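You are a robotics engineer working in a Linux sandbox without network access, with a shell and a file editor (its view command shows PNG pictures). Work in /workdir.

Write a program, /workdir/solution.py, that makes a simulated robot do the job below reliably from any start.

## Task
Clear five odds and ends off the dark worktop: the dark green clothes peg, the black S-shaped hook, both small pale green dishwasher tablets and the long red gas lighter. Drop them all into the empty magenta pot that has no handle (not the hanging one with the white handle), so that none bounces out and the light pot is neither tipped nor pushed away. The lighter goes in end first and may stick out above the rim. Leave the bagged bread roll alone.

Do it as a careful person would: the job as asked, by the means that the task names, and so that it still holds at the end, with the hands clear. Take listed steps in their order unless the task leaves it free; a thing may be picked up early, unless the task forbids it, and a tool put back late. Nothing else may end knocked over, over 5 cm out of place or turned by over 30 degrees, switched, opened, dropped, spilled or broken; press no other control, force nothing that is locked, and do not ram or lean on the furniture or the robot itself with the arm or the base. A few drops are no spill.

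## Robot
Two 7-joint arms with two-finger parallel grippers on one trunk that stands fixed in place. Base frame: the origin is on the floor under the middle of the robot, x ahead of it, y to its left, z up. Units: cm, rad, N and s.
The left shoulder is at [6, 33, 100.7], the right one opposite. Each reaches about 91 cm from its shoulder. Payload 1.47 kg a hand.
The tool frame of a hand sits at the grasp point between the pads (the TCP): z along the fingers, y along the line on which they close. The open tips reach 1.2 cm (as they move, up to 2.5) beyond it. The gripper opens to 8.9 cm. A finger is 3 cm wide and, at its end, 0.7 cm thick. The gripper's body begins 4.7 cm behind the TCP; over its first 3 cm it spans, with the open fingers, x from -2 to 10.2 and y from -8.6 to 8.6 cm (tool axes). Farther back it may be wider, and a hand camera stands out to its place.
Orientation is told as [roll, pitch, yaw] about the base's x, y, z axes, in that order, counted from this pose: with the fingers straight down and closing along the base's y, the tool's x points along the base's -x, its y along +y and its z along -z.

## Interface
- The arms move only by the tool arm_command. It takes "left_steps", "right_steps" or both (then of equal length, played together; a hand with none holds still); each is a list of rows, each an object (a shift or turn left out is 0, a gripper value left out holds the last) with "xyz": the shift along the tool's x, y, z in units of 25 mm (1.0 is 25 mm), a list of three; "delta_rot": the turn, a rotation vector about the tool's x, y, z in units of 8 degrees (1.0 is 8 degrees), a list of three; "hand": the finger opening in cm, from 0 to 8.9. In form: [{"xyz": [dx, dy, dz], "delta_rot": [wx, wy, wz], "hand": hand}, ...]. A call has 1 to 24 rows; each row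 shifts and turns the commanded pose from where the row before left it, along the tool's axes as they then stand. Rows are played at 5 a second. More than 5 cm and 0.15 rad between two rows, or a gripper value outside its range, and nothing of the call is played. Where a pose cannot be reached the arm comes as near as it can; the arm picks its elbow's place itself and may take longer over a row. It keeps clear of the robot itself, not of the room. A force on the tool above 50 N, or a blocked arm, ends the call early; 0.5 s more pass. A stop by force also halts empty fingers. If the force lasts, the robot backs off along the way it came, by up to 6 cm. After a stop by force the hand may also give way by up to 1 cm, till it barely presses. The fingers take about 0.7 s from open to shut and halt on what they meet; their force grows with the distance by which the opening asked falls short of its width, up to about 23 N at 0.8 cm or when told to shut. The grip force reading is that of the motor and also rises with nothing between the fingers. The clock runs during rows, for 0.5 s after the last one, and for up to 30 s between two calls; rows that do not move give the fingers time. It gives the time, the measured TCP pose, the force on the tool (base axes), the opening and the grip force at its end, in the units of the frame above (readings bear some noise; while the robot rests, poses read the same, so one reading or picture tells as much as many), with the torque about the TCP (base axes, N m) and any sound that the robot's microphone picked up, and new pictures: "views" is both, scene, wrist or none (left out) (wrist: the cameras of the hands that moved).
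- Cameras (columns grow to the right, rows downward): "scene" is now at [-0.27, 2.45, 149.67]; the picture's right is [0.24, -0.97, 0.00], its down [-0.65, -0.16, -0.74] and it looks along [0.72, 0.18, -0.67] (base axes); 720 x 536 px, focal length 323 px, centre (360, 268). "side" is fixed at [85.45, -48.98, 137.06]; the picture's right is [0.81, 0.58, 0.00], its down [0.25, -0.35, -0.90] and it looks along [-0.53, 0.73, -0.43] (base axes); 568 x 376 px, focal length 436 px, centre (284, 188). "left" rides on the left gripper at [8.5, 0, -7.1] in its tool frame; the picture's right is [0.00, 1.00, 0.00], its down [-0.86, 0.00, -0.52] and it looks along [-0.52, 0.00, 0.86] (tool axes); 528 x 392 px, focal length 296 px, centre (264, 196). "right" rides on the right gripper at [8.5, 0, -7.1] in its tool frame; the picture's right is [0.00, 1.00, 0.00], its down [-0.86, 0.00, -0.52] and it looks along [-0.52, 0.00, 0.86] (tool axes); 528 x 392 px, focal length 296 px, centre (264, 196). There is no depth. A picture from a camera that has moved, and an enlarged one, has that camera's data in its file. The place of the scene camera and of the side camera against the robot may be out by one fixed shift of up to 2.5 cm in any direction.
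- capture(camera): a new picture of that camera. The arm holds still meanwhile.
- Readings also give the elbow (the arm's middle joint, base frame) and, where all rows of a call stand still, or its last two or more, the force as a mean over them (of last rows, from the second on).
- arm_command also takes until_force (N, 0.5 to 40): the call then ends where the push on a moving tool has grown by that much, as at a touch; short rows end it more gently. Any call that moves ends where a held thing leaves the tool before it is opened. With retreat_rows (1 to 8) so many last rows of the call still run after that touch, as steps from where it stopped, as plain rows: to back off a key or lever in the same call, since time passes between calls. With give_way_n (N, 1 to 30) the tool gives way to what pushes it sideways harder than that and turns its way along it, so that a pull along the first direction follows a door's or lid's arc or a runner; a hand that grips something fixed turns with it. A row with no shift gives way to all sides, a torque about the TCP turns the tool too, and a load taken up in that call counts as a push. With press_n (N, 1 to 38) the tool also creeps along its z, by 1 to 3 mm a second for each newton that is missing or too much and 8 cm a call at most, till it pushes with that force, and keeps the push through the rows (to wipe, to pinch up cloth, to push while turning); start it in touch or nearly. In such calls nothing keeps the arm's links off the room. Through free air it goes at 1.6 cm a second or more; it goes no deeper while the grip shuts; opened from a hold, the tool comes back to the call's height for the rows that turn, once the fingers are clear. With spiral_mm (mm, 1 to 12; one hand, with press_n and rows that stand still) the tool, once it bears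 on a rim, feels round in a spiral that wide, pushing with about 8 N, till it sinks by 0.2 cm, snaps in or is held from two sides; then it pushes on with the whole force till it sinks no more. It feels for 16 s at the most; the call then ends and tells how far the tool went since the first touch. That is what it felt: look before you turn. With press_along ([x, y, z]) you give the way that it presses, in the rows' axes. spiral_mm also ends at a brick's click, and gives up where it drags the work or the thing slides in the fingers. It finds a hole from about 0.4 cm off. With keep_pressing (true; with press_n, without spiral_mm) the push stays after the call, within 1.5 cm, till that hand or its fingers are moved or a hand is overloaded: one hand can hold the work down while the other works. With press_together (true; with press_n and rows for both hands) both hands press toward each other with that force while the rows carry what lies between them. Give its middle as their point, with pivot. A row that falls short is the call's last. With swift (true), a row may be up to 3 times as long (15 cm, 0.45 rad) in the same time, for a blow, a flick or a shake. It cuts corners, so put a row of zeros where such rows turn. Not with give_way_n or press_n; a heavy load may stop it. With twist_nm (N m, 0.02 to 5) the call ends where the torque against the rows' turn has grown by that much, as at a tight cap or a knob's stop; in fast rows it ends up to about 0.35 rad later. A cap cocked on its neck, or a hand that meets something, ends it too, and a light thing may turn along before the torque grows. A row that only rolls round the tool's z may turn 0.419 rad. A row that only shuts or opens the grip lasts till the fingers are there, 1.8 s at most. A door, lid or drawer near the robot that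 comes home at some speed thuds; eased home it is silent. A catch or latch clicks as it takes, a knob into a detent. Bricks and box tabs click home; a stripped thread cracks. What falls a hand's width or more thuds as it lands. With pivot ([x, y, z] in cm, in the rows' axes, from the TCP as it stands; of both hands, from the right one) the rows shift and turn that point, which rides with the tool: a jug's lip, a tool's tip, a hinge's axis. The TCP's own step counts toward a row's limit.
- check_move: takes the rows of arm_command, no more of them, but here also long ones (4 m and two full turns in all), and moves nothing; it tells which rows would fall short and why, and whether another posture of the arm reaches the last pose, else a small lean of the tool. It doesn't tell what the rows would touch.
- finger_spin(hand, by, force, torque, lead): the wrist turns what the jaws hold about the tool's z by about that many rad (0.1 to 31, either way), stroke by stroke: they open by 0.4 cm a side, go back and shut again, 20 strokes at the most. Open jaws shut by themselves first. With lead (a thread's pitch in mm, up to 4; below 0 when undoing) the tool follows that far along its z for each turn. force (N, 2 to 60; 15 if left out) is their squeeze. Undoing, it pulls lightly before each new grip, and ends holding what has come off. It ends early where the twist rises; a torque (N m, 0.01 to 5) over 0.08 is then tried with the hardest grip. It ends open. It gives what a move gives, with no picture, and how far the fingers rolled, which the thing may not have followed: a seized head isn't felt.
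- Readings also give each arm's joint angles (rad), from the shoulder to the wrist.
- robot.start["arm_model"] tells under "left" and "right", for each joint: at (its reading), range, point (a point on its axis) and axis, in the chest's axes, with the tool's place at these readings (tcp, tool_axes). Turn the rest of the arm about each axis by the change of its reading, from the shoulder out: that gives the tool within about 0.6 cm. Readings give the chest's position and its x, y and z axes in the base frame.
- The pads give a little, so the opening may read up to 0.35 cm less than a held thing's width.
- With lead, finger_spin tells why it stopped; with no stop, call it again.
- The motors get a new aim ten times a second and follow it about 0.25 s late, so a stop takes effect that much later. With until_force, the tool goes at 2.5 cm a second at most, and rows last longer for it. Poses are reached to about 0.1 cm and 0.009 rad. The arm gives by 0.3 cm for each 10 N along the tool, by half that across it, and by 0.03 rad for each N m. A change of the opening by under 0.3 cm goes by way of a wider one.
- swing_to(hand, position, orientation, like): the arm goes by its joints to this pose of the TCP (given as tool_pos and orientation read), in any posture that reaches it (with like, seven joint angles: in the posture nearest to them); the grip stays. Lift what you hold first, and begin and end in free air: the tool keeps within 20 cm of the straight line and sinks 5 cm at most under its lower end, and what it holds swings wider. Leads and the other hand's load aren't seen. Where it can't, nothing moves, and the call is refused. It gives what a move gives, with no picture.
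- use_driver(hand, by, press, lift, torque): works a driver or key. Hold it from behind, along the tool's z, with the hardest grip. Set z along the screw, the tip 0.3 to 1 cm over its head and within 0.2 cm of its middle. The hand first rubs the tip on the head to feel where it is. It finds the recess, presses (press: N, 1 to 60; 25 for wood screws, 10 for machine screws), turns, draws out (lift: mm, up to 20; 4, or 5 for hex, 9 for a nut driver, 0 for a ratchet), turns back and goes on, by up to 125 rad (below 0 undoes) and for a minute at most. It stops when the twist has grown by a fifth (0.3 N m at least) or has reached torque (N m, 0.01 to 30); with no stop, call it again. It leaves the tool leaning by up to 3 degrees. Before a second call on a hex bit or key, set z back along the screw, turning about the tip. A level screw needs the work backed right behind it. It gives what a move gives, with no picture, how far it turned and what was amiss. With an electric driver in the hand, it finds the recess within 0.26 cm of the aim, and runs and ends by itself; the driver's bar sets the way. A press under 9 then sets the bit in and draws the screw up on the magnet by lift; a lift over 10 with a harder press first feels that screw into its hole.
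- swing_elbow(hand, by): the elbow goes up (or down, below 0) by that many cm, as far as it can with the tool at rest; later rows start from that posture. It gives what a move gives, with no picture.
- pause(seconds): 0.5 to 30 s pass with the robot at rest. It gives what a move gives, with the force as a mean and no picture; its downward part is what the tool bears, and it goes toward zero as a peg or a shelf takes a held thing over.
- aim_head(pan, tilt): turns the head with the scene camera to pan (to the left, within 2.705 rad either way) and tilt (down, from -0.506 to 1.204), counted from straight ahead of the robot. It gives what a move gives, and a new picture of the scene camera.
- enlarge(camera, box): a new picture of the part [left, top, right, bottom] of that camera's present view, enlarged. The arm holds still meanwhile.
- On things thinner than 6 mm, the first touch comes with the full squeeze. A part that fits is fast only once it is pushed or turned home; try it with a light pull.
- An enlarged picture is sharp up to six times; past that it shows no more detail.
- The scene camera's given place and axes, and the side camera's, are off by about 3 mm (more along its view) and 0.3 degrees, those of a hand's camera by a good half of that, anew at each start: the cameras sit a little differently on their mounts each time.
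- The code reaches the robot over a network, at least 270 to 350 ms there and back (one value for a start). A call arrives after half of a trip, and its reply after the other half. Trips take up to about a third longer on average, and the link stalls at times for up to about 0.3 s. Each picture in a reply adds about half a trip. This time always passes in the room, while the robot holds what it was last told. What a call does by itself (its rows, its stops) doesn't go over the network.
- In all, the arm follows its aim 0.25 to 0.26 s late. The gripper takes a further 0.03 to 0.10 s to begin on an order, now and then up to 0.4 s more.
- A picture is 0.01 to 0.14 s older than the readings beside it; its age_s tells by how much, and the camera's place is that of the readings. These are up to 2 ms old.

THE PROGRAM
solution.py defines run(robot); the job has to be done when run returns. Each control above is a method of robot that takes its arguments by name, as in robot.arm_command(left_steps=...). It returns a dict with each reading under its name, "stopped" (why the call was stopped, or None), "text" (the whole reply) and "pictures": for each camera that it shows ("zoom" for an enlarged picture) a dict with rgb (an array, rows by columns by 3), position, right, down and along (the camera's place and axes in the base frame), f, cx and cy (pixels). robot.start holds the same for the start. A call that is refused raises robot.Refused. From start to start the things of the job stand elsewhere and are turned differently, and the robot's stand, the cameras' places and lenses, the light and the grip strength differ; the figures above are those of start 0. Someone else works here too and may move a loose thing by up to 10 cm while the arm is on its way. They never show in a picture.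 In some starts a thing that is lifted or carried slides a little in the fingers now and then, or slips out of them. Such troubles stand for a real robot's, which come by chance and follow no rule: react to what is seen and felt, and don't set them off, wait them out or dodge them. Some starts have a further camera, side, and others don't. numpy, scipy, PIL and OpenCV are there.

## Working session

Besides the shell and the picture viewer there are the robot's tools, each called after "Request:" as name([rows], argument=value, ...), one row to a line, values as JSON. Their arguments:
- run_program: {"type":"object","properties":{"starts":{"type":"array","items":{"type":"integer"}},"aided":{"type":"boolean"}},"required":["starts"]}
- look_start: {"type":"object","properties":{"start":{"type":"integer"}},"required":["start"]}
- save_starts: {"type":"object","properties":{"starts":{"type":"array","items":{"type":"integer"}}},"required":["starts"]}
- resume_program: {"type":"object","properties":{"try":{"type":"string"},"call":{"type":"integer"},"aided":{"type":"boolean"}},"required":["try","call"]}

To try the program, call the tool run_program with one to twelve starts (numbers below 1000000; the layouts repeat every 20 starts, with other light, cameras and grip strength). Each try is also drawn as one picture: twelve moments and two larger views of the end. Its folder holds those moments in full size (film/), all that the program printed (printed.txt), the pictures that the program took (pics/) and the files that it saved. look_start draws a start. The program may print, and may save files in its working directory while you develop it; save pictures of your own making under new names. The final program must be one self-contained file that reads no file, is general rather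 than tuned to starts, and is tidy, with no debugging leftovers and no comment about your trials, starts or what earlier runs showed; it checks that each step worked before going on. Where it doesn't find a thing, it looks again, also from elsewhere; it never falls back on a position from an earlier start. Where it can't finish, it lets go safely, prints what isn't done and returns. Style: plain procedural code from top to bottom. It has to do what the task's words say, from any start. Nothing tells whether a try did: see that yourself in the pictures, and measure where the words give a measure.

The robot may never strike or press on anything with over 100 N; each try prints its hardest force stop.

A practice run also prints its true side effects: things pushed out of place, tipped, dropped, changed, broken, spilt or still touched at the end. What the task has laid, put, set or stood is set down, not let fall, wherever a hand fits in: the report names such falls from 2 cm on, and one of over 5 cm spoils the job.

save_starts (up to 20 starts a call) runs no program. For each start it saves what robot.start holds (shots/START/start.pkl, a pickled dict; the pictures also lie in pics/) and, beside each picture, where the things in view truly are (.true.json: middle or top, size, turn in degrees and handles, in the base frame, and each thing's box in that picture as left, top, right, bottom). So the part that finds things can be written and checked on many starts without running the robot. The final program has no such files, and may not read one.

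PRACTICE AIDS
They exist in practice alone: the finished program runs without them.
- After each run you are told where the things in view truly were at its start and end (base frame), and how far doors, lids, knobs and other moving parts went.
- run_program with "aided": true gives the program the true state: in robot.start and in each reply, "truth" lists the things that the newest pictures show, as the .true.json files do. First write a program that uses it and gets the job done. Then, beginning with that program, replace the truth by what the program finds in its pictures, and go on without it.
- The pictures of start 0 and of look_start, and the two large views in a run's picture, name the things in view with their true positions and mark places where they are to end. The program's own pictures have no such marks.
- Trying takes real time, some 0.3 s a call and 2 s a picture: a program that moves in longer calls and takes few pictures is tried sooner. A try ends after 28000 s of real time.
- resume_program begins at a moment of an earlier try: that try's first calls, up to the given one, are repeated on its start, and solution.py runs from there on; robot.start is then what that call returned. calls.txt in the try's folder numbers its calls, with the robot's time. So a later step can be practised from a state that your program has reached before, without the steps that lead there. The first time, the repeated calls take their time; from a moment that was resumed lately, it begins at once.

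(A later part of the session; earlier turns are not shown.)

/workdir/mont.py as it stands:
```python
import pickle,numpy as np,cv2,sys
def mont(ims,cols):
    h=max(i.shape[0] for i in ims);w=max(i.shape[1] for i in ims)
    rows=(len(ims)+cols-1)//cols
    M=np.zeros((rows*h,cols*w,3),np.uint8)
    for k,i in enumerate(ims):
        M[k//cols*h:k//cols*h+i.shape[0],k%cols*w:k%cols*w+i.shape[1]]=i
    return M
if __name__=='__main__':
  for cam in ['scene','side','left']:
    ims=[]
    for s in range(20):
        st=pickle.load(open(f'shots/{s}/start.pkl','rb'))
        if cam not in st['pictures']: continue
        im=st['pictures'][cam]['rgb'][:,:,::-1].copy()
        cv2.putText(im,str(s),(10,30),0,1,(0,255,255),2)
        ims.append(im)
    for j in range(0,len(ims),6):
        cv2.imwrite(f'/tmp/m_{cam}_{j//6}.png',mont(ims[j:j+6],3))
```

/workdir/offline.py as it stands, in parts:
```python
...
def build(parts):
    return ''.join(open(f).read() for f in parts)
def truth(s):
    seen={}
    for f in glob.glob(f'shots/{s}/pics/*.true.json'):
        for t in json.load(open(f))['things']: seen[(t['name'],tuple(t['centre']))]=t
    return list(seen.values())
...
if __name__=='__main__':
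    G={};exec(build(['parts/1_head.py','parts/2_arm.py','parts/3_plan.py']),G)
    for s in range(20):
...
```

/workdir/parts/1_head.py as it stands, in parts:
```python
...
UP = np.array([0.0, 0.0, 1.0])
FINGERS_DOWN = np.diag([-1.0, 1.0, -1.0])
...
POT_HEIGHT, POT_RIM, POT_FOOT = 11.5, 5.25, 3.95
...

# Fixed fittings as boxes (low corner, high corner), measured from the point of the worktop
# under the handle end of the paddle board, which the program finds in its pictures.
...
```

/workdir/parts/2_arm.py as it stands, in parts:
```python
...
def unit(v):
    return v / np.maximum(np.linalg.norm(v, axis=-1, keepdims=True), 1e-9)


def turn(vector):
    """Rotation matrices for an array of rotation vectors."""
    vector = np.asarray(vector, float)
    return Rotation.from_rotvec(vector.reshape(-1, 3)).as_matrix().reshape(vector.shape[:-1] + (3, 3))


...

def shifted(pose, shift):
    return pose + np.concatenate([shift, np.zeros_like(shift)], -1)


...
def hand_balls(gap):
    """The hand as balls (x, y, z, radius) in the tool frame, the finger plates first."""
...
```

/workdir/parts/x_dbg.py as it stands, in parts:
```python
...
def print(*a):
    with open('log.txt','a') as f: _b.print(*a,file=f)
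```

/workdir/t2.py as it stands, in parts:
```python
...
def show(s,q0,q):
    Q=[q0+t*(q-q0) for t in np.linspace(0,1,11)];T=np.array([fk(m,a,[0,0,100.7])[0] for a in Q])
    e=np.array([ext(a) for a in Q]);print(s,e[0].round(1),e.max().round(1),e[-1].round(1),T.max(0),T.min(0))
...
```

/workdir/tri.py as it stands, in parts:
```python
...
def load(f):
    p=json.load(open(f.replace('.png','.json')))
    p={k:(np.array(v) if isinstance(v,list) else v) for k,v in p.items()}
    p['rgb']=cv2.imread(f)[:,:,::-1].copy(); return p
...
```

```bash
cd /workdir && cp -r parts parts_v1 && python3 - <<'EOF'
import re
s=open('parts/1_head.py').read()
i=s.index('# Fixed fittings')
s=s[:i]+'''# The kitchen round the work as boxes (low corner, high corner), measured from the point where the
# front edge of the worktop meets the line of the sink's left edge. That point is found by sight.
FITTINGS = np.array([
    [[14.1, 31.8, 12.5], [16.9, 40.0, 20.0]],       # handle of the paddle board
    [[13.1, 38.6, 6.0], [19.5, 66.0, 26.5]],        # boards in their holder
    [[16.0, 38.0, 0.0], [61.5, 66.0, 45.0]],        # dish rack
    [[17.0, 31.0, 15.5], [27.5, 40.0, 29.0]],       # hanging mug
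    [[34.5, 30.5, 12.0], [47.5, 40.0, 28.0]],       # hanging jug
    [[30.5, 34.0, 24.0], [45.5, 40.0, 42.0]],       # gloves
    [[48.5, 28.0, 0.0], [61.5, 40.0, 40.0]],        # cutlery holders
    [[46.0, 13.5, 0.0], [61.5, 28.0, 9.0]],         # bowl with sponges
    [[46.5, -4.0, 0.0], [61.5, 13.0, 34.0]],        # jar of utensils
    [[44.5, -8.0, 0.0], [55.5, -1.0, 14.0]],        # tap
    [[32.5, -18.0, 7.0], [48.5, -4.0, 15.0]],       # spout
    [[45.5, -6.0, 36.0], [61.5, 10.0, 54.0]],       # hanging pot
    [[23.5, -90.0, 52.0], [61.5, 66.0, 120.0]],     # wall cupboards
    [[57.5, -90.0, 0.0], [75.0, 66.0, 120.0]],      # back wall
    [[-75.0, 65.0, -90.0], [75.0, 82.0, 120.0]],    # side wall
    [[1.5, 46.5, 0.0], [14.5, 60.0, 5.5]],          # bread roll
])
BOTTLE = np.array([33.7, 22.1, 0.0])

HOOK_WIRE = np.array([
    [0.3, 1.8, 0.8], [1.1, 1.6, 0.5], [1.9, 1.2, 0.3], [2.5, 0.6, 0.2], [2.7, -0.3, 0.2], [2.4, -1.1, 0.3],
    [1.8, -1.7, 0.5], [0.9, -1.8, 0.8], [0.1, -1.4, 0.9], [-0.6, -0.8, 0.8], [-1.3, -0.5, 0.4], [-2.2, -0.4, 0.2],
    [-3.0, -0.3, 0.5], [-3.3, -0.2, 1.4], [-3.1, -0.2, 2.2], [-2.3, -0.2, 2.7], [-1.4, -0.2, 2.7]])
COMPASS = np.array([[np.cos(a), np.sin(a)] for a in np.radians(np.arange(0, 360, 15))])
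ROUNDED = np.sign(COMPASS) * np.abs(COMPASS) ** 0.7

# Points that span the coloured part of each thing, in its own frame.
SHAPES = {
    "pot": np.array([[*(r * way), z] for z, r in ((0, 3.6), (0.4, POT_FOOT), (POT_HEIGHT, POT_RIM)) for way in COMPASS]),
    "lighter": np.array([[a * x, b * y, z] for x, y in ROUNDED for z, a, b in (
        (6.7, 1.4, 0.7), (7.2, 1.85, 0.95), (8.7, 2.05, 1.05), (17.7, 1.35, 1.0), (18.3, 0.8, 0.55))]),
    "tablet": np.array([[x, y, z] for x in (-1.25, 1.25) for y in (-1.75, 1.75) for z in (0.2, 1.35)]),
    "peg": np.array([[x, y, z] for x, z in ((-3, 0), (-2.8, 2.6), (3, 1.3), (3, 0)) for y in (-0.6, 0.6)]),
    "hook": np.concatenate([HOOK_WIRE + 0.15 * way for way in np.concatenate([np.eye(3), -np.eye(3)])]),
}
# The ways each thing can rest: the turn of its frame, as a rotation vector, and its origin's height.
RESTS = {
    "pot": [((0, 0, 0), 0)],
    "lighter": [((0, 0, 0), 0), ((1.57, 0, 0), 1.15)],
    "tablet": [((0, 0, 0), 0), ((0, 1.57, 0), 1.3), ((1.57, 0, 0), 1.8)],
    "peg": [((0, 0, 0), 0), ((1.57, 0, 0), 0.6)],
    "hook": [((0, 0, 0), 0), ((2.15, -0.2, 0), 2.0), ((0.15, 2.6, 0), 1.7), ((-1.67, -0.77, 0), 1.8)],
}
# Each thing as rods (end, end, radius) in its own frame.
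RODS = {
    "peg": [((-2.5, 0, 0.7), (2.5, 0, 0.7), 0.7), ((-2.5, 0, 2.0), (2.5, 0, 0.9), 0.7)],
    "hook": [((-2.2, 0, 1.0), (2.0, 0, 0.6), 1.4)],
    "tablet": [((x, -1.2, 0.7), (x, 1.2, 0.7), 0.8) for x in (-0.6, 0.6)],
    "lighter": [((0, 0, 0.5), (0, 0, 7), 0.6), ((0, 0, 8), (0, 0, 18.6), 1.3),
                ((-1.0, 0, 8), (-0.2, 0, 17), 1.15), ((1.0, 0, 8), (0.2, 0, 17), 1.15)],
}
WANTED = ["peg", "hook", "tablet", "tablet", "lighter"]
'''
open('parts/1_head.py','w').write(s)
EOF
git init -q 2>/dev/null; mv parts/3_plan.py parts/4_plan.py; mv parts/4_move.py parts/5_move.py
cat > parts/3_see.py <<'EOF'


# ---------------------------------------------------------------- seeing

def project(view, points):
    """Pixel places and depths of points."""
    offset = points - view["position"]
    depth = np.maximum(offset @ view["along"], 0.5)
    flat = np.stack([offset @ view["right"], offset @ view["down"]], -1)
    return flat * (view["f"] / depth)[..., None] + [view["cx"] - 0.5, view["cy"] - 0.5], depth


def sight_line(view, pixel):
    x, y = (pixel + 0.5 - [view["cx"], view["cy"]]) / view["f"]
    return unit(view["along"] + x * view["right"] + y * view["down"])


def at_height(view, pixel, height):
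    """The point at that height which a pixel shows."""
    line = sight_line(view, pixel)
    return view["position"] + line * (height - view["position"][2]) / min(line[2], -0.05)


def sample(view, image, points, outside):
    """The image's values where the points show."""
    pixels, _ = project(view, points)
    column, row = np.moveaxis(np.round(pixels).astype(int), -1, 0)
    inside = (column >= 0) & (column < image.shape[1]) & (row >= 0) & (row < image.shape[0])
    return np.where(inside, image[np.where(inside, row, 0), np.where(inside, column, 0)], outside)


def silhouette(view, points):
    """Mask of the convex outline of some points."""
    mask = np.zeros(view["rgb"].shape[:2], np.uint8)
    pixels = np.clip(project(view, points)[0], -9000, 9000)
    return cv2.fillConvexPoly(mask, cv2.convexHull(np.round(pixels).astype(np.int32)), 1) > 0


def morph(image, operation, size):
    kernel = cv2.getStructuringElement(cv2.MORPH_ELLIPSE, (int(size) | 1, int(size) | 1))
    return cv2.morphologyEx(image.astype(np.uint8), operation, kernel).astype(image.dtype)


def hands_mask(job, view):
    """Where the picture shows one of the two hands."""
    mask = np.zeros(view["rgb"].shape[:2], bool)
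    for hand in ("left", "right"):
        tcp, axes = tool_of(job["reply"], hand)
        balls = hand_balls(job["reply"][hand + "_finger_gap"])
        own = np.linalg.norm(tcp - view["position"]) < 13
        side, depth = balls[:, 1], balls[:, 2] - balls[0, 2]
        parts = [(sign * side > 0) & band for sign in (-1, 1)
                 for band in (depth > -3.5, (depth < -2.5) & (depth > -6.5) & (np.abs(balls[:, 0]) < 1.1))]
        for part in parts + ([] if own else [depth < -4]):
            corners = balls[part, None, :3] + balls[part, None, 3:] * np.concatenate([np.eye(3), -np.eye(3)])
            points = tcp + corners.reshape(-1, 3) @ axes.T
            if own or ((points - view["position"]) @ view["along"]).min() > 3:
                mask |= silhouette(view, points)
    return morph(mask, cv2.MORPH_DILATE, 9)


def develop(job, picture):
    """A hand camera's picture with masks for the things' colours and for the hands."""
    view = {key: np.asarray(value) for key, value in picture.items()}
    smooth = cv2.GaussianBlur(view["rgb"].astype(np.float32) / 255, (0, 0), 0.7)
    hue, colour, light = np.moveaxis(cv2.cvtColor(smooth, cv2.COLOR_RGB2HSV), -1, 0)
    view["light"], view["hands"] = light, hands_mask(job, view)
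    pixels_a_cm = view["f"] / max(view["position"][2] - job.get("top", 0), 8)
    grey = np.uint8(255 * light)
    ground = cv2.medianBlur(grey, int(min(9 * pixels_a_cm, 151)) | 1) / 255
    beside = morph(cv2.medianBlur(grey, 3), cv2.MORPH_CLOSE, max(0.8 * pixels_a_cm, 5))
    beside = np.minimum(beside, 1.15 * cv2.medianBlur(grey, int(2 * pixels_a_cm) | 1)) / 255
    pale_green = (hue > 65) & (hue < 135) & (colour > 0.12) & (colour < 0.45) & (light > 0.27)
    white = (colour < 0.2) & (light > 1.9 * ground) & (light > 0.33)
    masks = {
        "pot": (hue > 305) & (hue < 341) & (colour > 0.6) & (light > 0.09),
        "lighter": ((hue > 343) | (hue < 4)) & (colour > 0.45) & (light > 0.3),
        "tablet": morph(pale_green | white, cv2.MORPH_OPEN, max(0.55 * pixels_a_cm, 3)),
        "peg": (hue > 140) & (hue < 181) & (colour > 0.33) & (light > 0.06),
    }
    masks = {kind: morph(morph(mask, cv2.MORPH_OPEN, 3), cv2.MORPH_CLOSE, 7) for kind, mask in masks.items()}
    coloured = morph(masks["lighter"] | masks["tablet"] | masks["peg"], cv2.MORPH_DILATE, 5)
    masks["hook"] = morph((light < 0.62 * beside) & ~coloured & ~view["hands"], cv2.MORPH_CLOSE, 3)
    view["masks"] = masks
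    return view


def outlines(view, kind, least=25):
    """The patches of a kind's colour, largest first.

    Each comes with how far it reaches in every compass direction, and whether something may be
    hiding its true edge there.
    """
    mask = view["masks"][kind]
    cover = view["hands"].copy()
    for other in ("pot", "lighter") if kind != "pot" else ("lighter", "tablet", "peg"):
        if other != kind:
            cover |= view["masks"][other]
    cover[[0, -1]] = cover[:, [0, -1]] = True
    cover = morph(cover, cv2.MORPH_DILATE, 7)
    _, labels, stats, middles = cv2.connectedComponentsWithStats(mask.astype(np.uint8))
    found = []
    for i in 1 + np.argsort(-stats[1:, cv2.CC_STAT_AREA]):
        if stats[i, cv2.CC_STAT_AREA] < least:
            break
        rows, columns = np.nonzero(labels == i)
        reach = np.stack([columns, rows], 1) @ COMPASS.T
        cut = ((reach > reach.max(0) - 1) & cover[rows, columns, None]).any(0)
        found.append({"view": view, "middle": middles[i], "area": len(rows), "reach": reach.max(0) + 0.3, "cut": cut})
    return found


def main_outlines(views, kind):
    """The largest patch of the pot's or the lighter's colour below each camera; the hanging pot is above."""
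    found = []
    for view in views:
        found += [outline for outline in outlines(view, kind, 120) if sight_line(view, outline["middle"])[2] < -0.05][:1]
    return found


def points_of(thing):
    return thing["at"] + SHAPES[thing["kind"]] @ thing["axes"].T


def misfit(thing, seen):
    """By how much the thing overreaches each outline in each direction, in units of the likely error."""
    errors = []
    for outline in seen:
        pixels, depth = project(outline["view"], points_of(thing))
        over = ((pixels @ COMPASS.T).max(0) - outline["reach"]) * depth.mean() / outline["view"]["f"]
        errors.append(np.where(outline["cut"] & (over > 0), 0.02, 1) * over / (0.1 + 0.004 * depth.mean()))
    return np.concatenate(errors)


def fit(place, guess, seen, spread=np.inf):
    """Adjust the numbers that `place` makes a thing from till it matches the outlines.

    The thing gets an "error": its mean misfit.
    """
    def residuals(numbers):
        return np.concatenate([misfit(place(numbers), seen), (numbers - guess) / spread])

    thing = place(least_squares(residuals, guess, loss="soft_l1", max_nfev=25, xtol=1e-4).x)
    clear = sum((~outline["cut"]).sum() for outline in seen)
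    thing["error"] = np.abs(misfit(thing, seen)).sum() / max(clear, 1)
    thing["clear"] = clear
    return thing


def fit_resting(job, kind, seen):
    """The thing, resting on the worktop in one of its ways, that best matches these outlines."""
    fits = []
    for number, (tilt, height) in enumerate(RESTS[kind]):
        rest = turn(tilt)

        def place(numbers):
            return {"kind": kind, "rest": number, "at": np.array([*numbers[:2], job["top"] + height]),
                    "axes": turn(numbers[2] * UP) @ rest}

        middle = rest @ SHAPES[kind].mean(0)
        spot = at_height(seen[0]["view"], seen[0]["middle"], job["top"] + height + middle[2])
        guesses = [np.array([*(spot - turn(yaw * UP) @ middle)[:2], yaw]) for yaw in np.arange(0, 6.2, 0.35)]
        guesses.sort(key=lambda guess: np.abs(misfit(place(guess), seen)).sum())
        fits += [fit(place, guess, seen, np.array([30, 30, 3])) for guess in guesses[:1 if kind == "pot" else 3]]
    return min(fits, key=lambda thing: thing["error"] + 0.15 * (thing["rest"] > 0))


def small_things(job, view):
    """The pegs, hooks and tablets that a view shows lying on the worktop."""
    mouth = silhouette(view, job["pot"] + SHAPES["pot"][-len(COMPASS):])
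    found = []
    for kind, smallest, largest in (("peg", 2.5, 24), ("hook", 1.5, 12), ("tablet", 2.5, 24)):
        for outline in outlines(view, kind):
            spot = at_height(view, outline["middle"], job["top"] + 1)
            area = outline["area"] * (project(view, spot)[1] / view["f"]) ** 2
            if smallest < area < largest and on_worktop(job, spot) and outline["cut"].mean() < 0.45 and not sample(view, mouth, spot, True):
                thing = fit_resting(job, kind, [outline])
                wire = thing["at"] + HOOK_WIRE @ thing["axes"].T
                thing["wire"] = sample(view, morph(view["masks"]["hook"], cv2.MORPH_DILATE, 5), wire, False).mean()
                thing["area"] = area
                found.append(thing)
    return found


def on_worktop(job, point):
    x, y = (point - job["corner"])[:2]
    return 0 < x < 46 and -1 < y < (46 if x < 15 else 38) or 0 < x < 9 and -50 < y < 0


def step_in_light(views, places, along, across):
    """Which of the places has bright before it and dark behind it, all along a line; and how clearly."""
    points = places[:, None] + across
    steps = []
    for view in views:
        light = np.where(view["hands"], np.nan, view["light"])
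        before, behind = (sample(view, light, points + side * along, np.nan) for side in (-0.45, 0.45))
        steps.append(np.clip((before - behind) / (before + behind + 0.05), -0.3, 0.3))
    steps = np.concatenate(steps, 1)
    contrast = np.nansum(steps, 1) / (np.isfinite(steps).sum(1) + 15)
    best = (contrast > 0.8 * contrast.max()) & (np.abs(np.arange(len(places)) - contrast.argmax()) < 10)
    return places[best].mean(0) if best.any() else places[0], contrast.max()


def find_corner(job, views):
    """Where the worktop's front edge meets the line of the sink's left edge, or None."""
    ahead, left = np.eye(3)[:2]
    front, sharp = step_in_light(views, job["pot"] - np.arange(4, 40, 0.1)[:, None] * ahead, ahead,
                                 np.arange(-35, 25, 0.5)[:, None] * left)
    corner, clear = step_in_light(views, front - np.arange(4, 40, 0.1)[:, None] * left, left,
                                  np.arange(17, 33, 0.25)[:, None] * ahead)
    job["dbg"] = (sharp, clear)  # DEBUG
    return corner if min(sharp, clear) > 0.12 else None
EOF
python3 - <<'EOF'
s=open('/workdir/parts/2_arm.py').read()
s=s.replace('''def shifted(pose''','''def tool_of(reply, hand):
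    """A hand's TCP and tool axes as the readings give them."""
    axes = Rotation.from_euler("xyz", reply[hand + "_orientation"]).as_matrix() @ FINGERS_DOWN
    return np.array(reply[hand + "_tool_pos"]), axes


def shifted(pose''')
open('/workdir/parts/2_arm.py','w').write(s)
EOF
cat runs/009_start20/pics/007_right.json; echo; cat runs/009_start20/calls.txt | cut -c1-200; python3 -c "
import pickle;st=pickle.load(open('/workdir/shots/0/start.pkl','rb'));print({k:type(v) for k,v in st['pictures']['left'].items()})"
```

```text
{"position": [54.89, -2.93, 121.94], "right": [0.5213, -0.8534, 0.0019], "down": [-0.8533, -0.5213, 0.0083], "along": [-0.0061, -0.006, -1.0], "f": 296.0, "cx": 264.0, "cy": 196.0, "age_s": 0.125}
1 1.9 s swing_to
2 7.8 s swing_to
3 8.1 s capture
4 14.0 s arm_command
5 15.8 s arm_command
6 18.4 s arm_command
7 20.2 s arm_command
{'position': <class 'numpy.ndarray'>, 'right': <class 'numpy.ndarray'>, 'down': <class 'numpy.ndarray'>, 'along': <class 'numpy.ndarray'>, 'f': <class 'float'>, 'cx': <class 'float'>, 'cy': <class 'float'>, 'age_s': <class 'float'>, 'rgb': <class 'numpy.ndarray'>}
```

```bash
cd /workdir && cat > seetest.py <<'EOF'
import offline,glob,pickle,time,sys
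from tri import *
from mont import mont
exec(offline.build(['parts/1_head.py','parts/2_arm.py','parts/3_see.py']))
def fake(p,hand,gap):
    C=np.stack([p['right'],p['down'],p['along']],1);Ct=np.array([[0,1,0],[-.857,0,-.515],[-.515,0,.857]]).T
    R=C@Ct.T;tcp=p['position']-R@[8.5,0,-7.1];o='left' if hand=='right' else 'right'
    return {hand+'_tool_pos':tcp,hand+'_orientation':Rotation.from_matrix(R@FINGERS_DOWN).as_euler('xyz'),hand+'_finger_gap':gap,o+'_tool_pos':[0,0,300],o+'_orientation':[0,0,0],o+'_finger_gap':8.9}
def overlay(v,things=()):
    im=(255*(v['rgb'][:,:,::-1]/255)**.7).astype('u1').copy()
    for k,c in (('pot',(255,255,0)),('lighter',(0,255,255)),('tablet',(255,0,0)),('peg',(0,255,0)),('hook',(0,0,255))):
        cv2.drawContours(im,cv2.findContours(v['masks'][k].astype('u1'),cv2.RETR_LIST,cv2.CHAIN_APPROX_NONE)[0],-1,c,1)
    cv2.drawContours(im,cv2.findContours(v['hands'].astype('u1'),cv2.RETR_LIST,cv2.CHAIN_APPROX_NONE)[0],-1,(255,0,255),1)
    for t in things:
        px=project(v,points_of(t))[0];cv2.polylines(im,[cv2.convexHull(np.round(px).astype('i4'))],True,(255,255,255),1)
    return im
NAMES={'green peg':'peg','black S-hook':'hook','dishwasher tablet':'tablet','red gas lighter':'lighter','magenta pot':'pot'}
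def true(s):
    return [(NAMES[t['name']],np.array(t['centre']),t['yaw']+(89 if 'hook' in t['name'] else 0)) for t in offline.truth(s%20) if t['name'] in NAMES]
def err(t,T):
    c=[(np.linalg.norm(x[:2]-t['at'][:2]),x,y) for k,x,y in T if k==t['kind']];d,x,y=min(c,key=lambda a:a[0])
    per=360 if t['kind'] in('peg','hook') else 180
    a=(np.degrees(np.arctan2(t['axes'][1,0],t['axes'][0,0]))-y+per/2)%per-per/2
    return '%s r%d d%.2f a%d e%.2f c%d'%(t['kind'][:3],t.get('rest',0),d,a if t['kind']!='pot' else 0,t['error'],t['clear'])+(' w%.2f'%t['wire'] if t['kind']=='hook' else '')+(' A%.0f'%t['area'] if 'area' in t else '')
if __name__=='__main__':
  ims=[]
  for d in sorted(glob.glob('runs/009*')):
    s=int(d.split('start')[-1]);T=true(s)
    hk=[x for k,x,y in T if k=='hook'][0];job={'top':86.5,'corner':np.array([hk[0]-6.2,hk[1]-15.2,86.5]),'pot':np.array([*[x for k,x,y in T if k=='pot'][0][:2],86.5])}
    p=load(d+'/pics/004_left.png');job['reply']=fake(p,'left',8.9);L=develop(job,p)
    for f in sorted(glob.glob(d+'/pics/*_right.png'))[-3:]:
        t0=time.time();p=load(f);job['reply']=fake(p,'right',8.9);v=develop(job,p);t1=time.time()
        th=small_things(job,v)
        for k in('pot','lighter'):
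            o=main_outlines([v,L],k)
            if o: th.append(fit_resting(job,k,o))
        c=find_corner(job,[v])
        print(s,f[-13:-10],'%.1f %.1f'%(t1-t0,time.time()-t1),' | '.join(err(t,T) for t in th),None if c is None else (c-job['corner'])[:2],np.round(job['dbg'],2))
        ims.append(overlay(v,th))
    ims.append(overlay(L,th[-2:]))
  cv2.imwrite('/tmp/a.png',mont(ims[:12],4))
EOF
python3 seetest.py
```

```text
20 007 0.1 0.7 peg r0 d0.32 a0 e0.61 c24 A7 | hoo r0 d0.48 a0 e0.32 c24 w1.00 A4 | tab r0 d0.50 a1 e0.57 c24 A10 | tab r0 d0.28 a-1 e0.17 c24 A10 | pot r0 d0.33 a0 e0.58 c37 | lig r0 d0.08 a-5 e0.71 c48 [1.4 0. ] [0.19 0.23]
20 008 0.1 1.2 hoo r3 d2.02 a-2 e1.54 c24 w0.29 A2 | hoo r1 d24.01 a100 e1.07 c24 w0.35 A2 | tab r0 d0.30 a1 e0.16 c24 A10 | tab r1 d31.67 a72 e0.93 c16 A4 | tab r2 d12.86 a-77 e1.81 c24 A3 | tab r1 d6.90 a-71 e2.79 c16 A3 | pot r0 d0.23 a0 e0.48 c45 | lig r0 d0.82 a-5 e2.43 c36 [1.75 0.  ] [0.21 0.21]
20 009 0.1 1.5 peg r0 d0.31 a-175 e0.60 c24 A8 | hoo r0 d29.19 a117 e1.73 c24 w0.53 A4 | hoo r0 d0.35 a0 e0.31 c24 w1.00 A3 | tab r0 d25.93 a66 e7.08 c24 A19 | tab r0 d0.24 a1 e0.50 c24 A11 | tab r0 d0.20 a0 e0.28 c19 A10 | tab r1 d11.52 a-26 e1.82 c24 A5 | tab r2 d18.45 a47 e1.01 c24 A3 | pot r0 d0.19 a0 e0.53 c46 | lig r0 d0.14 a-7 e0.99 c32 [1.85 0.  ] [0.21 0.21]
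23 007 0.1 0.7 peg r0 d0.10 a0 e0.49 c24 A8 | tab r1 d1.04 a0 e0.31 c24 A11 | tab r0 d0.14 a2 e0.40 c24 A11 | tab r2 d22.46 a48 e1.76 c24 A3 | pot r0 d0.08 a0 e0.79 c37 | lig r0 d0.31 a12 e1.55 c18 [ 1.9 -0.4] [0.19 0.22]
23 008 0.1 0.8 peg r0 d0.11 a0 e0.59 c24 A6 | tab r0 d0.15 a-1 e0.24 c24 A11 | tab r0 d0.10 a0 e0.16 c24 A11 | tab r1 d26.98 a64 e3.18 c24 A4 | tab r2 d7.98 a49 e2.14 c24 A3 | pot r0 d0.15 a0 e0.61 c43 | lig r0 d0.17 a-4 e1.19 c23 [ 2.   -0.35] [0.21 0.21]
23 009 0.0 1.4 peg r0 d26.92 a-103 e6.96 c17 A21 | peg r0 d0.11 a-173 e0.42 c16 A7 | hoo r3 d27.82 a-50 e0.95 c24 w0.41 A3 | hoo r3 d2.17 a-20 e1.71 c24 w0.29 A2 | tab r0 d31.79 a19 e7.83 c24 A22 | tab r0 d0.84 a8 e3.17 c14 A13 | pot r0 d0.08 a0 e0.60 c44 | lig r0 d0.15 a-5 e0.86 c35 [ 2.1 -0.4] [0.22 0.21]
25 007 0.1 1.0 peg r0 d0.20 a0 e0.51 c24 A8 | hoo r0 d0.41 a0 e0.16 c24 w1.00 A3 | tab r0 d0.44 a1 e0.40 c24 A12 | tab r0 d0.14 a-1 e0.22 c24 A11 | tab r2 d12.38 a11 e1.35 c24 A4 | pot r0 d0.21 a0 e0.68 c39 | lig r0 d0.33 a10 e1.25 c19 [ 1.55 -0.15] [0.22 0.23]
25 008 0.1 1.1 peg r0 d0.17 a0 e0.58 c24 A6 | hoo r3 d24.48 a127 e0.98 c24 w0.29 A2 | hoo r3 d2.41 a-15 e2.41 c24 w0.12 A2 | tab r0 d0.26 a-4 e0.31 c24 A10 | tab r2 d13.29 a57 e1.18 c24 A5 | pot r0 d0.12 a0 e0.51 c47 | lig r0 d0.23 a27 e1.44 c19 [ 1.7 -0.2] [0.22 0.21]
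25 009 0.1 1.4 peg r0 d0.37 a-174 e0.70 c24 A7 | hoo r3 d28.28 a-51 e0.91 c24 w0.47 A3 | hoo r3 d1.24 a-72 e1.67 c24 w0.18 A2 | tab r0 d28.47 a-17 e7.27 c24 A20 | tab r0 d0.30 a0 e0.39 c24 A11 | tab r2 d1.06 a-48 e0.69 c22 A6 | tab r2 d4.16 a17 e3.06 c24 A3 | pot r0 d0.19 a0 e0.48 c48 | lig r0 d0.50 a6 e0.85 c38 [ 1.9  -0.15] [0.23 0.22]
27 007 0.1 0.8 peg r0 d0.09 a179 e0.46 c24 A6 | hoo r0 d0.28 a-1 e0.17 c24 w1.00 A3 | tab r0 d0.16 a2 e0.45 c24 A11 | tab r0 d0.12 a0 e0.51 c24 A10 | tab r1 d9.81 a-46 e1.80 c18 A3 | pot r0 d0.10 a0 e0.65 c39 | lig r0 d0.49 a0 e0.80 c48 [ 1.75 -0.15] [0.2  0.14]
27 008 0.1 1.2 hoo r1 d21.58 a-142 e1.12 c24 w0.41 A3 | hoo r0 d0.46 a-1 e0.44 c24 w0.94 A2 | tab r0 d0.02 a1 e0.22 c24 A10 | tab r1 d26.83 a40 e0.85 c24 A5 | tab r2 d9.25 a85 e1.51 c24 A4 | tab r1 d13.45 a38 e2.49 c15 A3 | pot r0 d0.14 a0 e0.46 c47 | lig r0 d1.54 a42 e0.87 c24 [2.   0.15] [0.22 0.18]
27 009 0.1 1.5 peg r0 d0.25 a-3 e0.66 c16 A8 | hoo r3 d24.57 a-37 e1.07 c24 w0.53 A3 | hoo r3 d2.24 a-22 e3.07 c24 w0.24 A2 | hoo r3 d23.10 a15 e1.43 c15 w0.41 A2 | tab r0 d29.27 a55 e10.90 c24 A12 | tab r0 d0.06 a0 e0.49 c24 A10 | pot r0 d0.11 a0 e0.44 c48 | lig r0 d0.32 a0 e0.77 c36 [2.1  0.05] [0.23 0.17]
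28 007 0.1 0.8 peg r0 d0.20 a2 e1.08 c24 A9 | hoo r0 d0.30 a0 e0.15 c24 w1.00 A3 | tab r0 d0.36 a0 e0.35 c24 A12 | tab r0 d0.17 a2 e0.24 c24 A11 | tab r1 d8.44 a49 e1.20 c24 A5 | pot r0 d0.14 a0 e0.64 c42 | lig r0 d0.30 a2 e0.56 c48 [ 1.6  -0.15] [0.22 0.23]
28 008 0.1 1.1 peg r0 d0.18 a179 e0.65 c24 A6 | hoo r3 d25.74 a130 e0.94 c24 w0.35 A2 | tab r1 d26.85 a11 e7.18 c24 A16 | tab r0 d0.15 a0 e0.18 c24 A10 | tab r2 d13.16 a-31 e1.19 c24 A5 | pot r0 d0.06 a0 e0.44 c48 | lig r0 d0.20 a10 e0.66 c36 [ 1.65 -0.1 ] [0.22 0.22]
28 009 0.1 1.3 hoo r3 d2.21 a-29 e2.43 c24 w0.29 A2 | hoo r3 d9.12 a-58 e3.12 c24 w0.18 A2 | tab r0 d0.27 a1 e0.17 c24 A11 | tab r0 d0.32 a-2 e0.47 c24 A11 | tab r1 d13.19 a-70 e1.83 c17 A4 | tab r1 d15.76 a78 e0.81 c24 A3 | pot r0 d0.07 a0 e0.44 c48 | lig r0 d0.13 a8 e0.63 c34 [ 2.   -0.15] [0.21 0.22]
31 007 0.1 0.7 peg r0 d0.21 a-3 e0.55 c17 A13 | hoo r3 d1.03 a-173 e1.15 c24 w0.59 A2 | tab r0 d0.09 a0 e0.51 c24 A11 | tab r1 d0.96 a-4 e0.38 c18 A11 | tab r2 d9.19 a-35 e1.48 c23 A5 | tab r2 d13.97 a-11 e1.07 c20 A5 | pot r0 d0.09 a0 e0.58 c40 | lig r0 d0.22 a6 e0.67 c48 [ 1.7 -0.3] [0.23 0.23]
31 008 0.1 1.1 peg r0 d0.13 a0 e0.42 c24 A8 | hoo r3 d26.27 a120 e1.17 c24 w0.29 A2 | hoo r3 d2.02 a-16 e1.98 c24 w0.24 A2 | tab r0 d0.10 a0 e0.15 c24 A10 | tab r0 d0.05 a0 e0.35 c24 A10 | tab r0 d8.44 a-87 e3.18 c24 A7 | tab r1 d26.94 a40 e2.38 c24 A5 | pot r0 d0.24 a0 e0.45 c48 | lig r0 d1.19 a83 e0.58 c24 [ 1.8 -0.3] [0.23 0.23]
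31 009 0.1 1.5 peg r1 d22.43 a-38 e3.84 c15 A18 | peg r0 d0.04 a0 e0.55 c24 A10 | hoo r0 d31.30 a123 e1.29 c15 w0.41 A2 | hoo r3 d1.18 a-78 e1.75 c24 w0.24 A2 | hoo r3 d13.58 a-23 e4.09 c24 w0.29 A2 | hoo r3 d2.90 a-42 e3.71 c24 w0.29 A2 | tab r0 d0.18 a0 e0.47 c24 A11 | tab r2 d5.49 a-18 e2.47 c24 A5 | tab r2 d17.43 a16 e2.26 c24 A3 | pot r0 d0.19 a0 e0.40 c48 | lig r0 d0.51 a-5 e1.35 c37 [ 2.15 -0.25] [0.21 0.23]
33 007 0.1 0.9 peg r0 d0.15 a-177 e0.49 c24 A8 | hoo r0 d0.10 a0 e0.15 c24 w1.00 A3 | tab r0 d0.33 a0 e0.42 c24 A11 | tab r0 d0.19 a0 e0.17 c24 A10 | tab r1 d5.47 a-13 e1.09 c24 A4 | pot r0 d0.30 a0 e0.34 c40 | lig r0 d0.41 a-16 e1.97 c25 [ 1.5  -0.25] [0.24 0.23]
33 008 0.1 0.7 hoo r3 d1.81 a-22 e2.20 c24 w0.18 A2 | tab r0 d0.22 a-1 e0.21 c24 A10 | tab r1 d10.69 a62 e1.02 c24 A4 | pot r0 d0.25 a0 e0.36 c44 | lig r0 d0.62 a0 e1.26 c23 [ 1.6  -0.05] [0.23 0.18]
33 009 0.1 0.7 peg r0 d0.23 a178 e0.76 c24 A8 | hoo r0 d0.12 a0 e0.16 c24 w1.00 A4 | tab r0 d0.24 a0 e0.50 c24 A10 | tab r0 d0.24 a0 e0.49 c24 A10 | tab r0 d24.91 a32 e1.10 c16 A5 | pot r0 d0.18 a0 e0.35 c47 | lig r0 d0.56 a-5 e1.05 c35 [ 2.05 -0.15] [0.2  0.14]
36 007 0.1 0.6 peg r0 d0.18 a1 e0.92 c24 A7 | hoo r0 d0.32 a0 e0.13 c24 w1.00 A3 | tab r0 d0.17 a0 e0.20 c24 A12 | tab r0 d0.12 a-3 e0.35 c24 A12 | tab r2 d25.94 a-75 e1.58 c24 A3 | pot r0 d0.14 a0 e0.71 c39 | lig r0 d0.34 a-10 e0.85 c48 [ 1.9  -0.15] [0.19 0.15]
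36 008 0.1 1.2 peg r0 d0.26 a-179 e0.95 c24 A6 | peg r0 d36.69 a-152 e0.96 c14 A3 | hoo r0 d0.47 a0 e0.32 c24 w1.00 A3 | hoo r3 d22.27 a109 e1.87 c24 w0.35 A2 | tab r0 d0.13 a2 e0.25 c24 A11 | tab r2 d11.38 a-61 e1.47 c24 A4 | pot r0 d0.17 a0 e0.58 c46 | lig r0 d0.16 a-21 e1.01 c31 [ 2.1 -0.1] [0.21 0.15]
36 009 0.1 1.3 peg r0 d0.27 a0 e1.19 c24 A6 | peg r0 d27.73 a-145 e3.99 c24 A3 | hoo r0 d26.43 a128 e0.96 c24 w0.47 A3 | tab r0 d15.46 a-1 e5.99 c24 A14 | tab r0 d0.14 a2 e0.18 c24 A11 | tab r2 d1.42 a88 e1.77 c21 A3 | tab r1 d2.72 a11 e1.81 c17 A3 | pot r0 d0.12 a0 e0.48 c48 | lig r0 d1.71 a-35 e1.95 c31 [ 2.2 -0.1] [0.23 0.22]
37 007 0.1 0.8 hoo r0 d0.39 a0 e0.16 c24 w1.00 A3 | tab r0 d0.19 a-2 e0.25 c24 A12 | tab r0 d0.18 a0 e0.23 c24 A10 | tab r2 d13.61 a-58 e1.37 c24 A4 | pot r0 d0.22 a0 e0.57 c34 | lig r0 d0.26 a4 e1.07 c22 [ 1.82 -0.1 ] [0.22 0.22]
37 008 0.1 1.2 peg r0 d0.50 a-178 e0.32 c24 A8 | hoo r1 d26.57 a-107 e1.07 c24 w0.35 A2 | hoo r3 d2.23 a-5 e1.64 c24 w0.29 A2 | tab r0 d1.85 a12 e4.17 c24 A16 | tab r0 d0.21 a0 e0.18 c24 A10 | tab r2 d11.57 a-25 e2.15 c24 A3 | pot r0 d0.24 a0 e0.42 c41 | lig r0 d7.42 a-40 e0.49 c11 [ 1.8  -0.05] [0.22 0.21]
37 009 0.1 1.1 peg r0 d0.23 a0 e0.52 c24 A9 | hoo r0 d0.37 a-1 e0.24 c24 w1.00 A3 | hoo r3 d29.15 a-53 e0.95 c24 w0.41 A3 | hoo r3 d12.84 a-160 e2.51 c24 w0.18 A2 | tab r0 d0.16 a0 e0.41 c24 A10 | tab r0 d0.28 a1 e0.28 c17 A10 | tab r1 d5.62 a-22 e1.53 c24 A5 | pot r0 d0.16 a0 e0.41 c43 | lig r0 d0.21 a0 e0.76 c23 [ 2.25 -2.75] [0.21 0.15]
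38 007 0.1 0.8 peg r0 d0.48 a173 e0.57 c24 A11 | hoo r0 d0.49 a-1 e0.19 c24 w1.00 A4 | tab r0 d0.28 a0 e0.17 c24 A11 | tab r2 d11.86 a-4 e2.27 c24 A4 | tab r2 d6.79 a41 e1.86 c24 A3 | pot r0 d0.16 a0 e0.48 c41 | lig r0 d0.32 a-28 e0.19 c24 [ 1.82 -0.05] [0.17 0.22]
38 008 0.1 1.0 peg r0 d0.39 a-179 e0.43 c24 A6 | hoo r3 d1.91 a-30 e1.99 c24 w0.24 A2 | tab r0 d9.17 a59 e3.69 c16 A12 | tab r0 d0.27 a0 e0.54 c24 A10 | tab r0 d0.27 a0 e0.46 c24 A10 | tab r2 d9.82 a57 e2.03 c24 A4 | pot r0 d0.31 a0 e0.36 c48 | lig r0 d0.21 a2 e0.48 c48 [ 1.9  -0.05] [0.19 0.16]
38 009 0.1 1.0 hoo r0 d0.50 a-2 e0.70 c17 w0.88 A3 | tab r0 d25.62 a49 e0.57 c24 A12 | tab r0 d0.37 a0 e0.71 c24 A10 | tab r1 d0.67 a0 e0.18 c24 A10 | tab r2 d6.45 a-15 e2.30 c24 A5 | pot r0 d0.21 a0 e0.35 c48 | lig r0 d0.15 a3 e0.43 c36 [2.2 0.1] [0.21 0.24]
```

View /tmp/a.png

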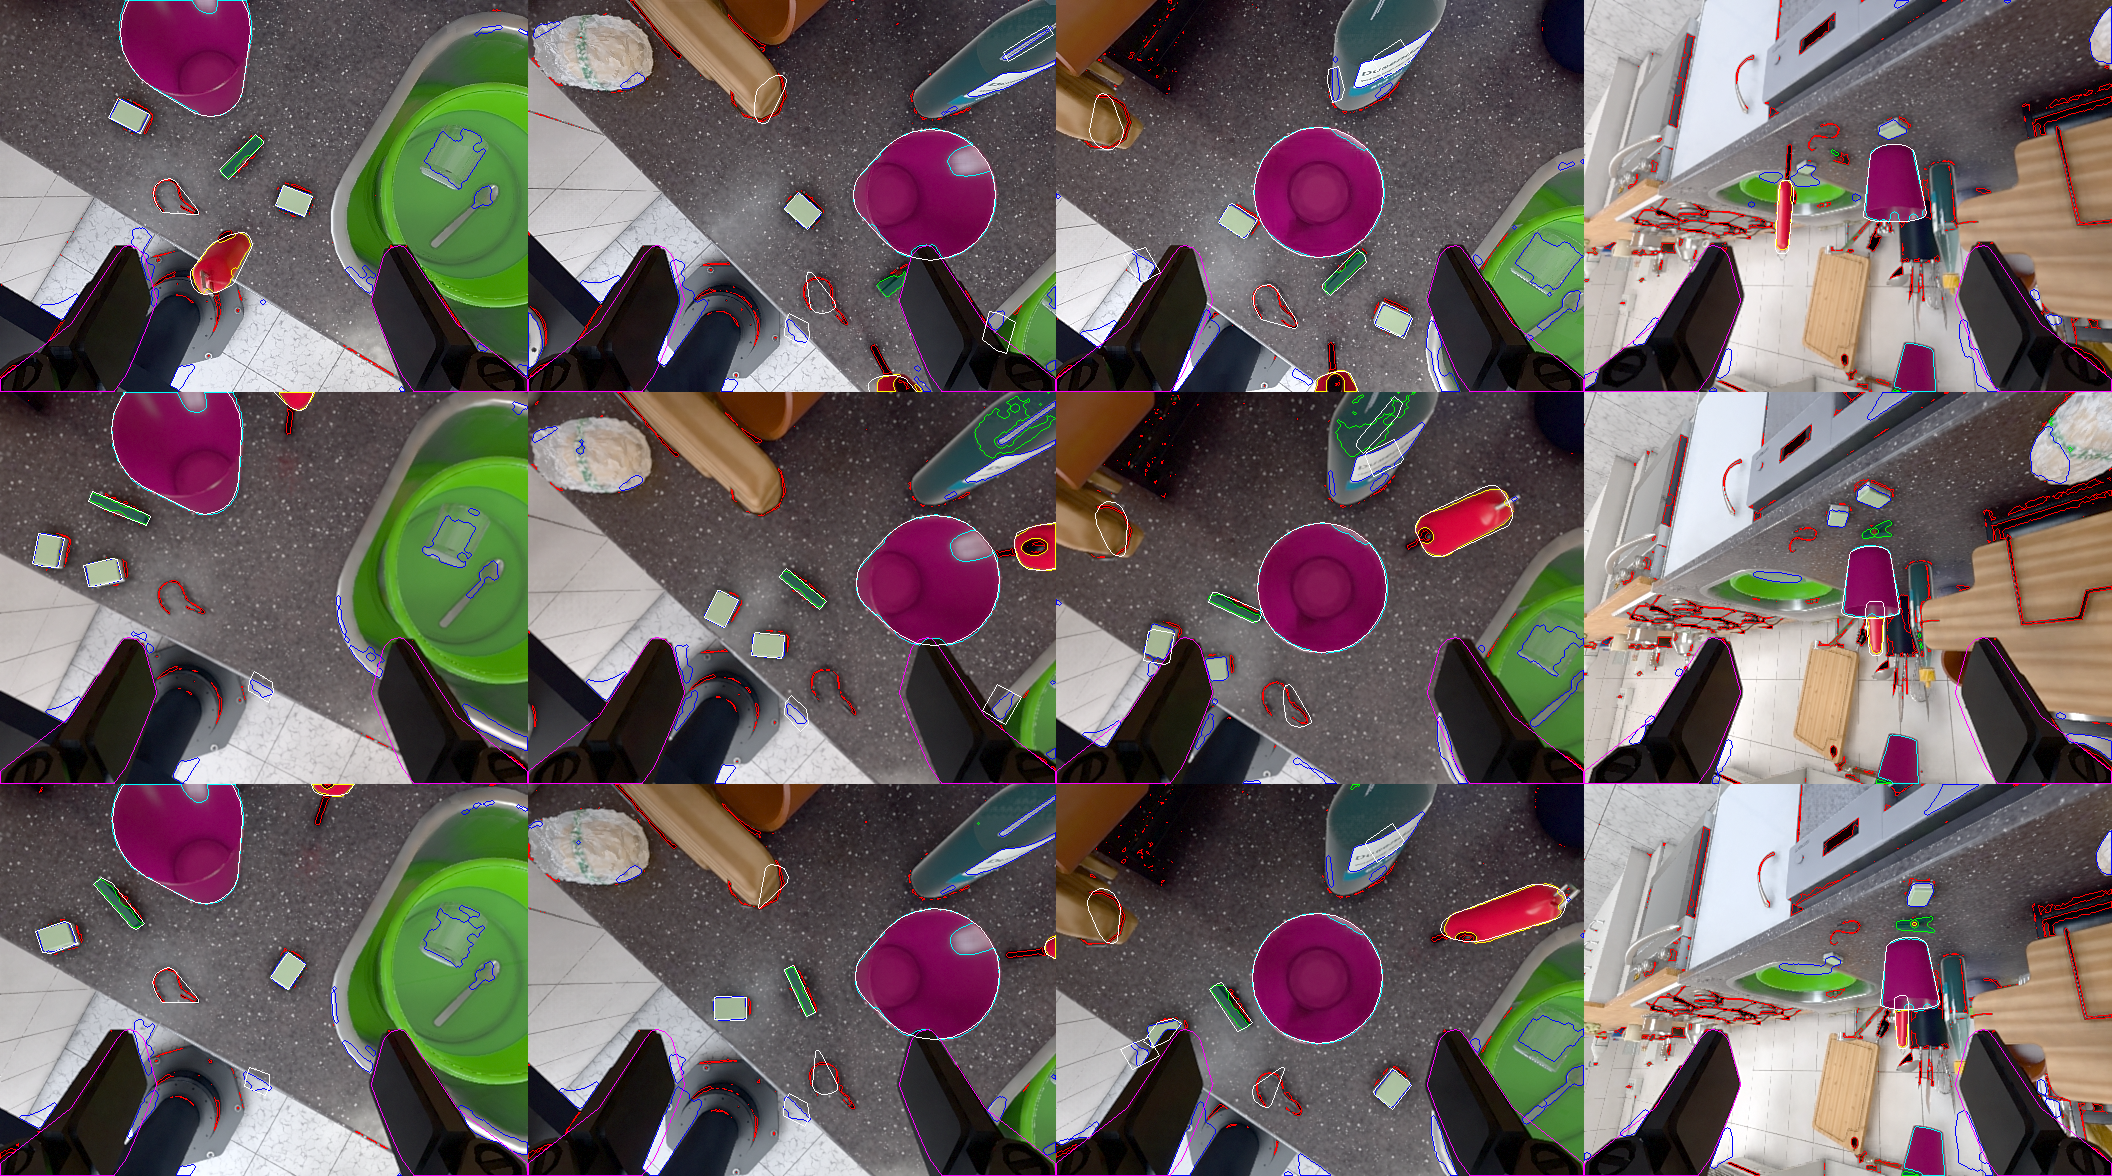

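```bash
cd /workdir && cat > t3.py <<'EOF'
from seetest import *
ims=[];ims2=[];ims3=[]
for s,n in ((23,7),(23,8),(25,8),(28,8),(28,9),(31,7),(31,9),(36,9),(33,8),(38,8)):
    T=true(s);p=load('runs/009_start%d/pics/%03d_right.png'%(s,n));job={'top':86.5,'reply':fake(p,'right',8.9)};v=develop(job,p)
    def crop(im,c,r=40):
        u,w=project(v,c)[0].astype(int);im=cv2.copyMakeBorder(im,99,99,99,99,0);return cv2.resize(im[max(w+99-r,0):w+99+r,max(u+99-r,0):u+99+r],(190,190),interpolation=cv2.INTER_NEAREST)
    c=[x for k,x,y in T if k=='hook'][0]
    g=(255*(p['rgb'][:,:,::-1]/255)**.7).astype('u1')
    ims.append(crop(g,c))
    grey=np.uint8(255*v['light']);beside=cv2.medianBlur(grey,17).astype('f4');beside=np.minimum(beside*1.1,morph(grey,cv2.MORPH_CLOSE,7))
    d=np.clip(1-grey/np.maximum(beside,1),0,.5)*510
    ims2.append(crop(np.dstack([d]*3).astype('u1'),c))
    ims3.append(crop(g,[x for k,x,y in T if k=='tablet'][0],28))
cv2.imwrite('/tmp/a.png',mont(ims+ims2+ims3,10))
EOF
python3 t3.py
```

```text
(no output)
```

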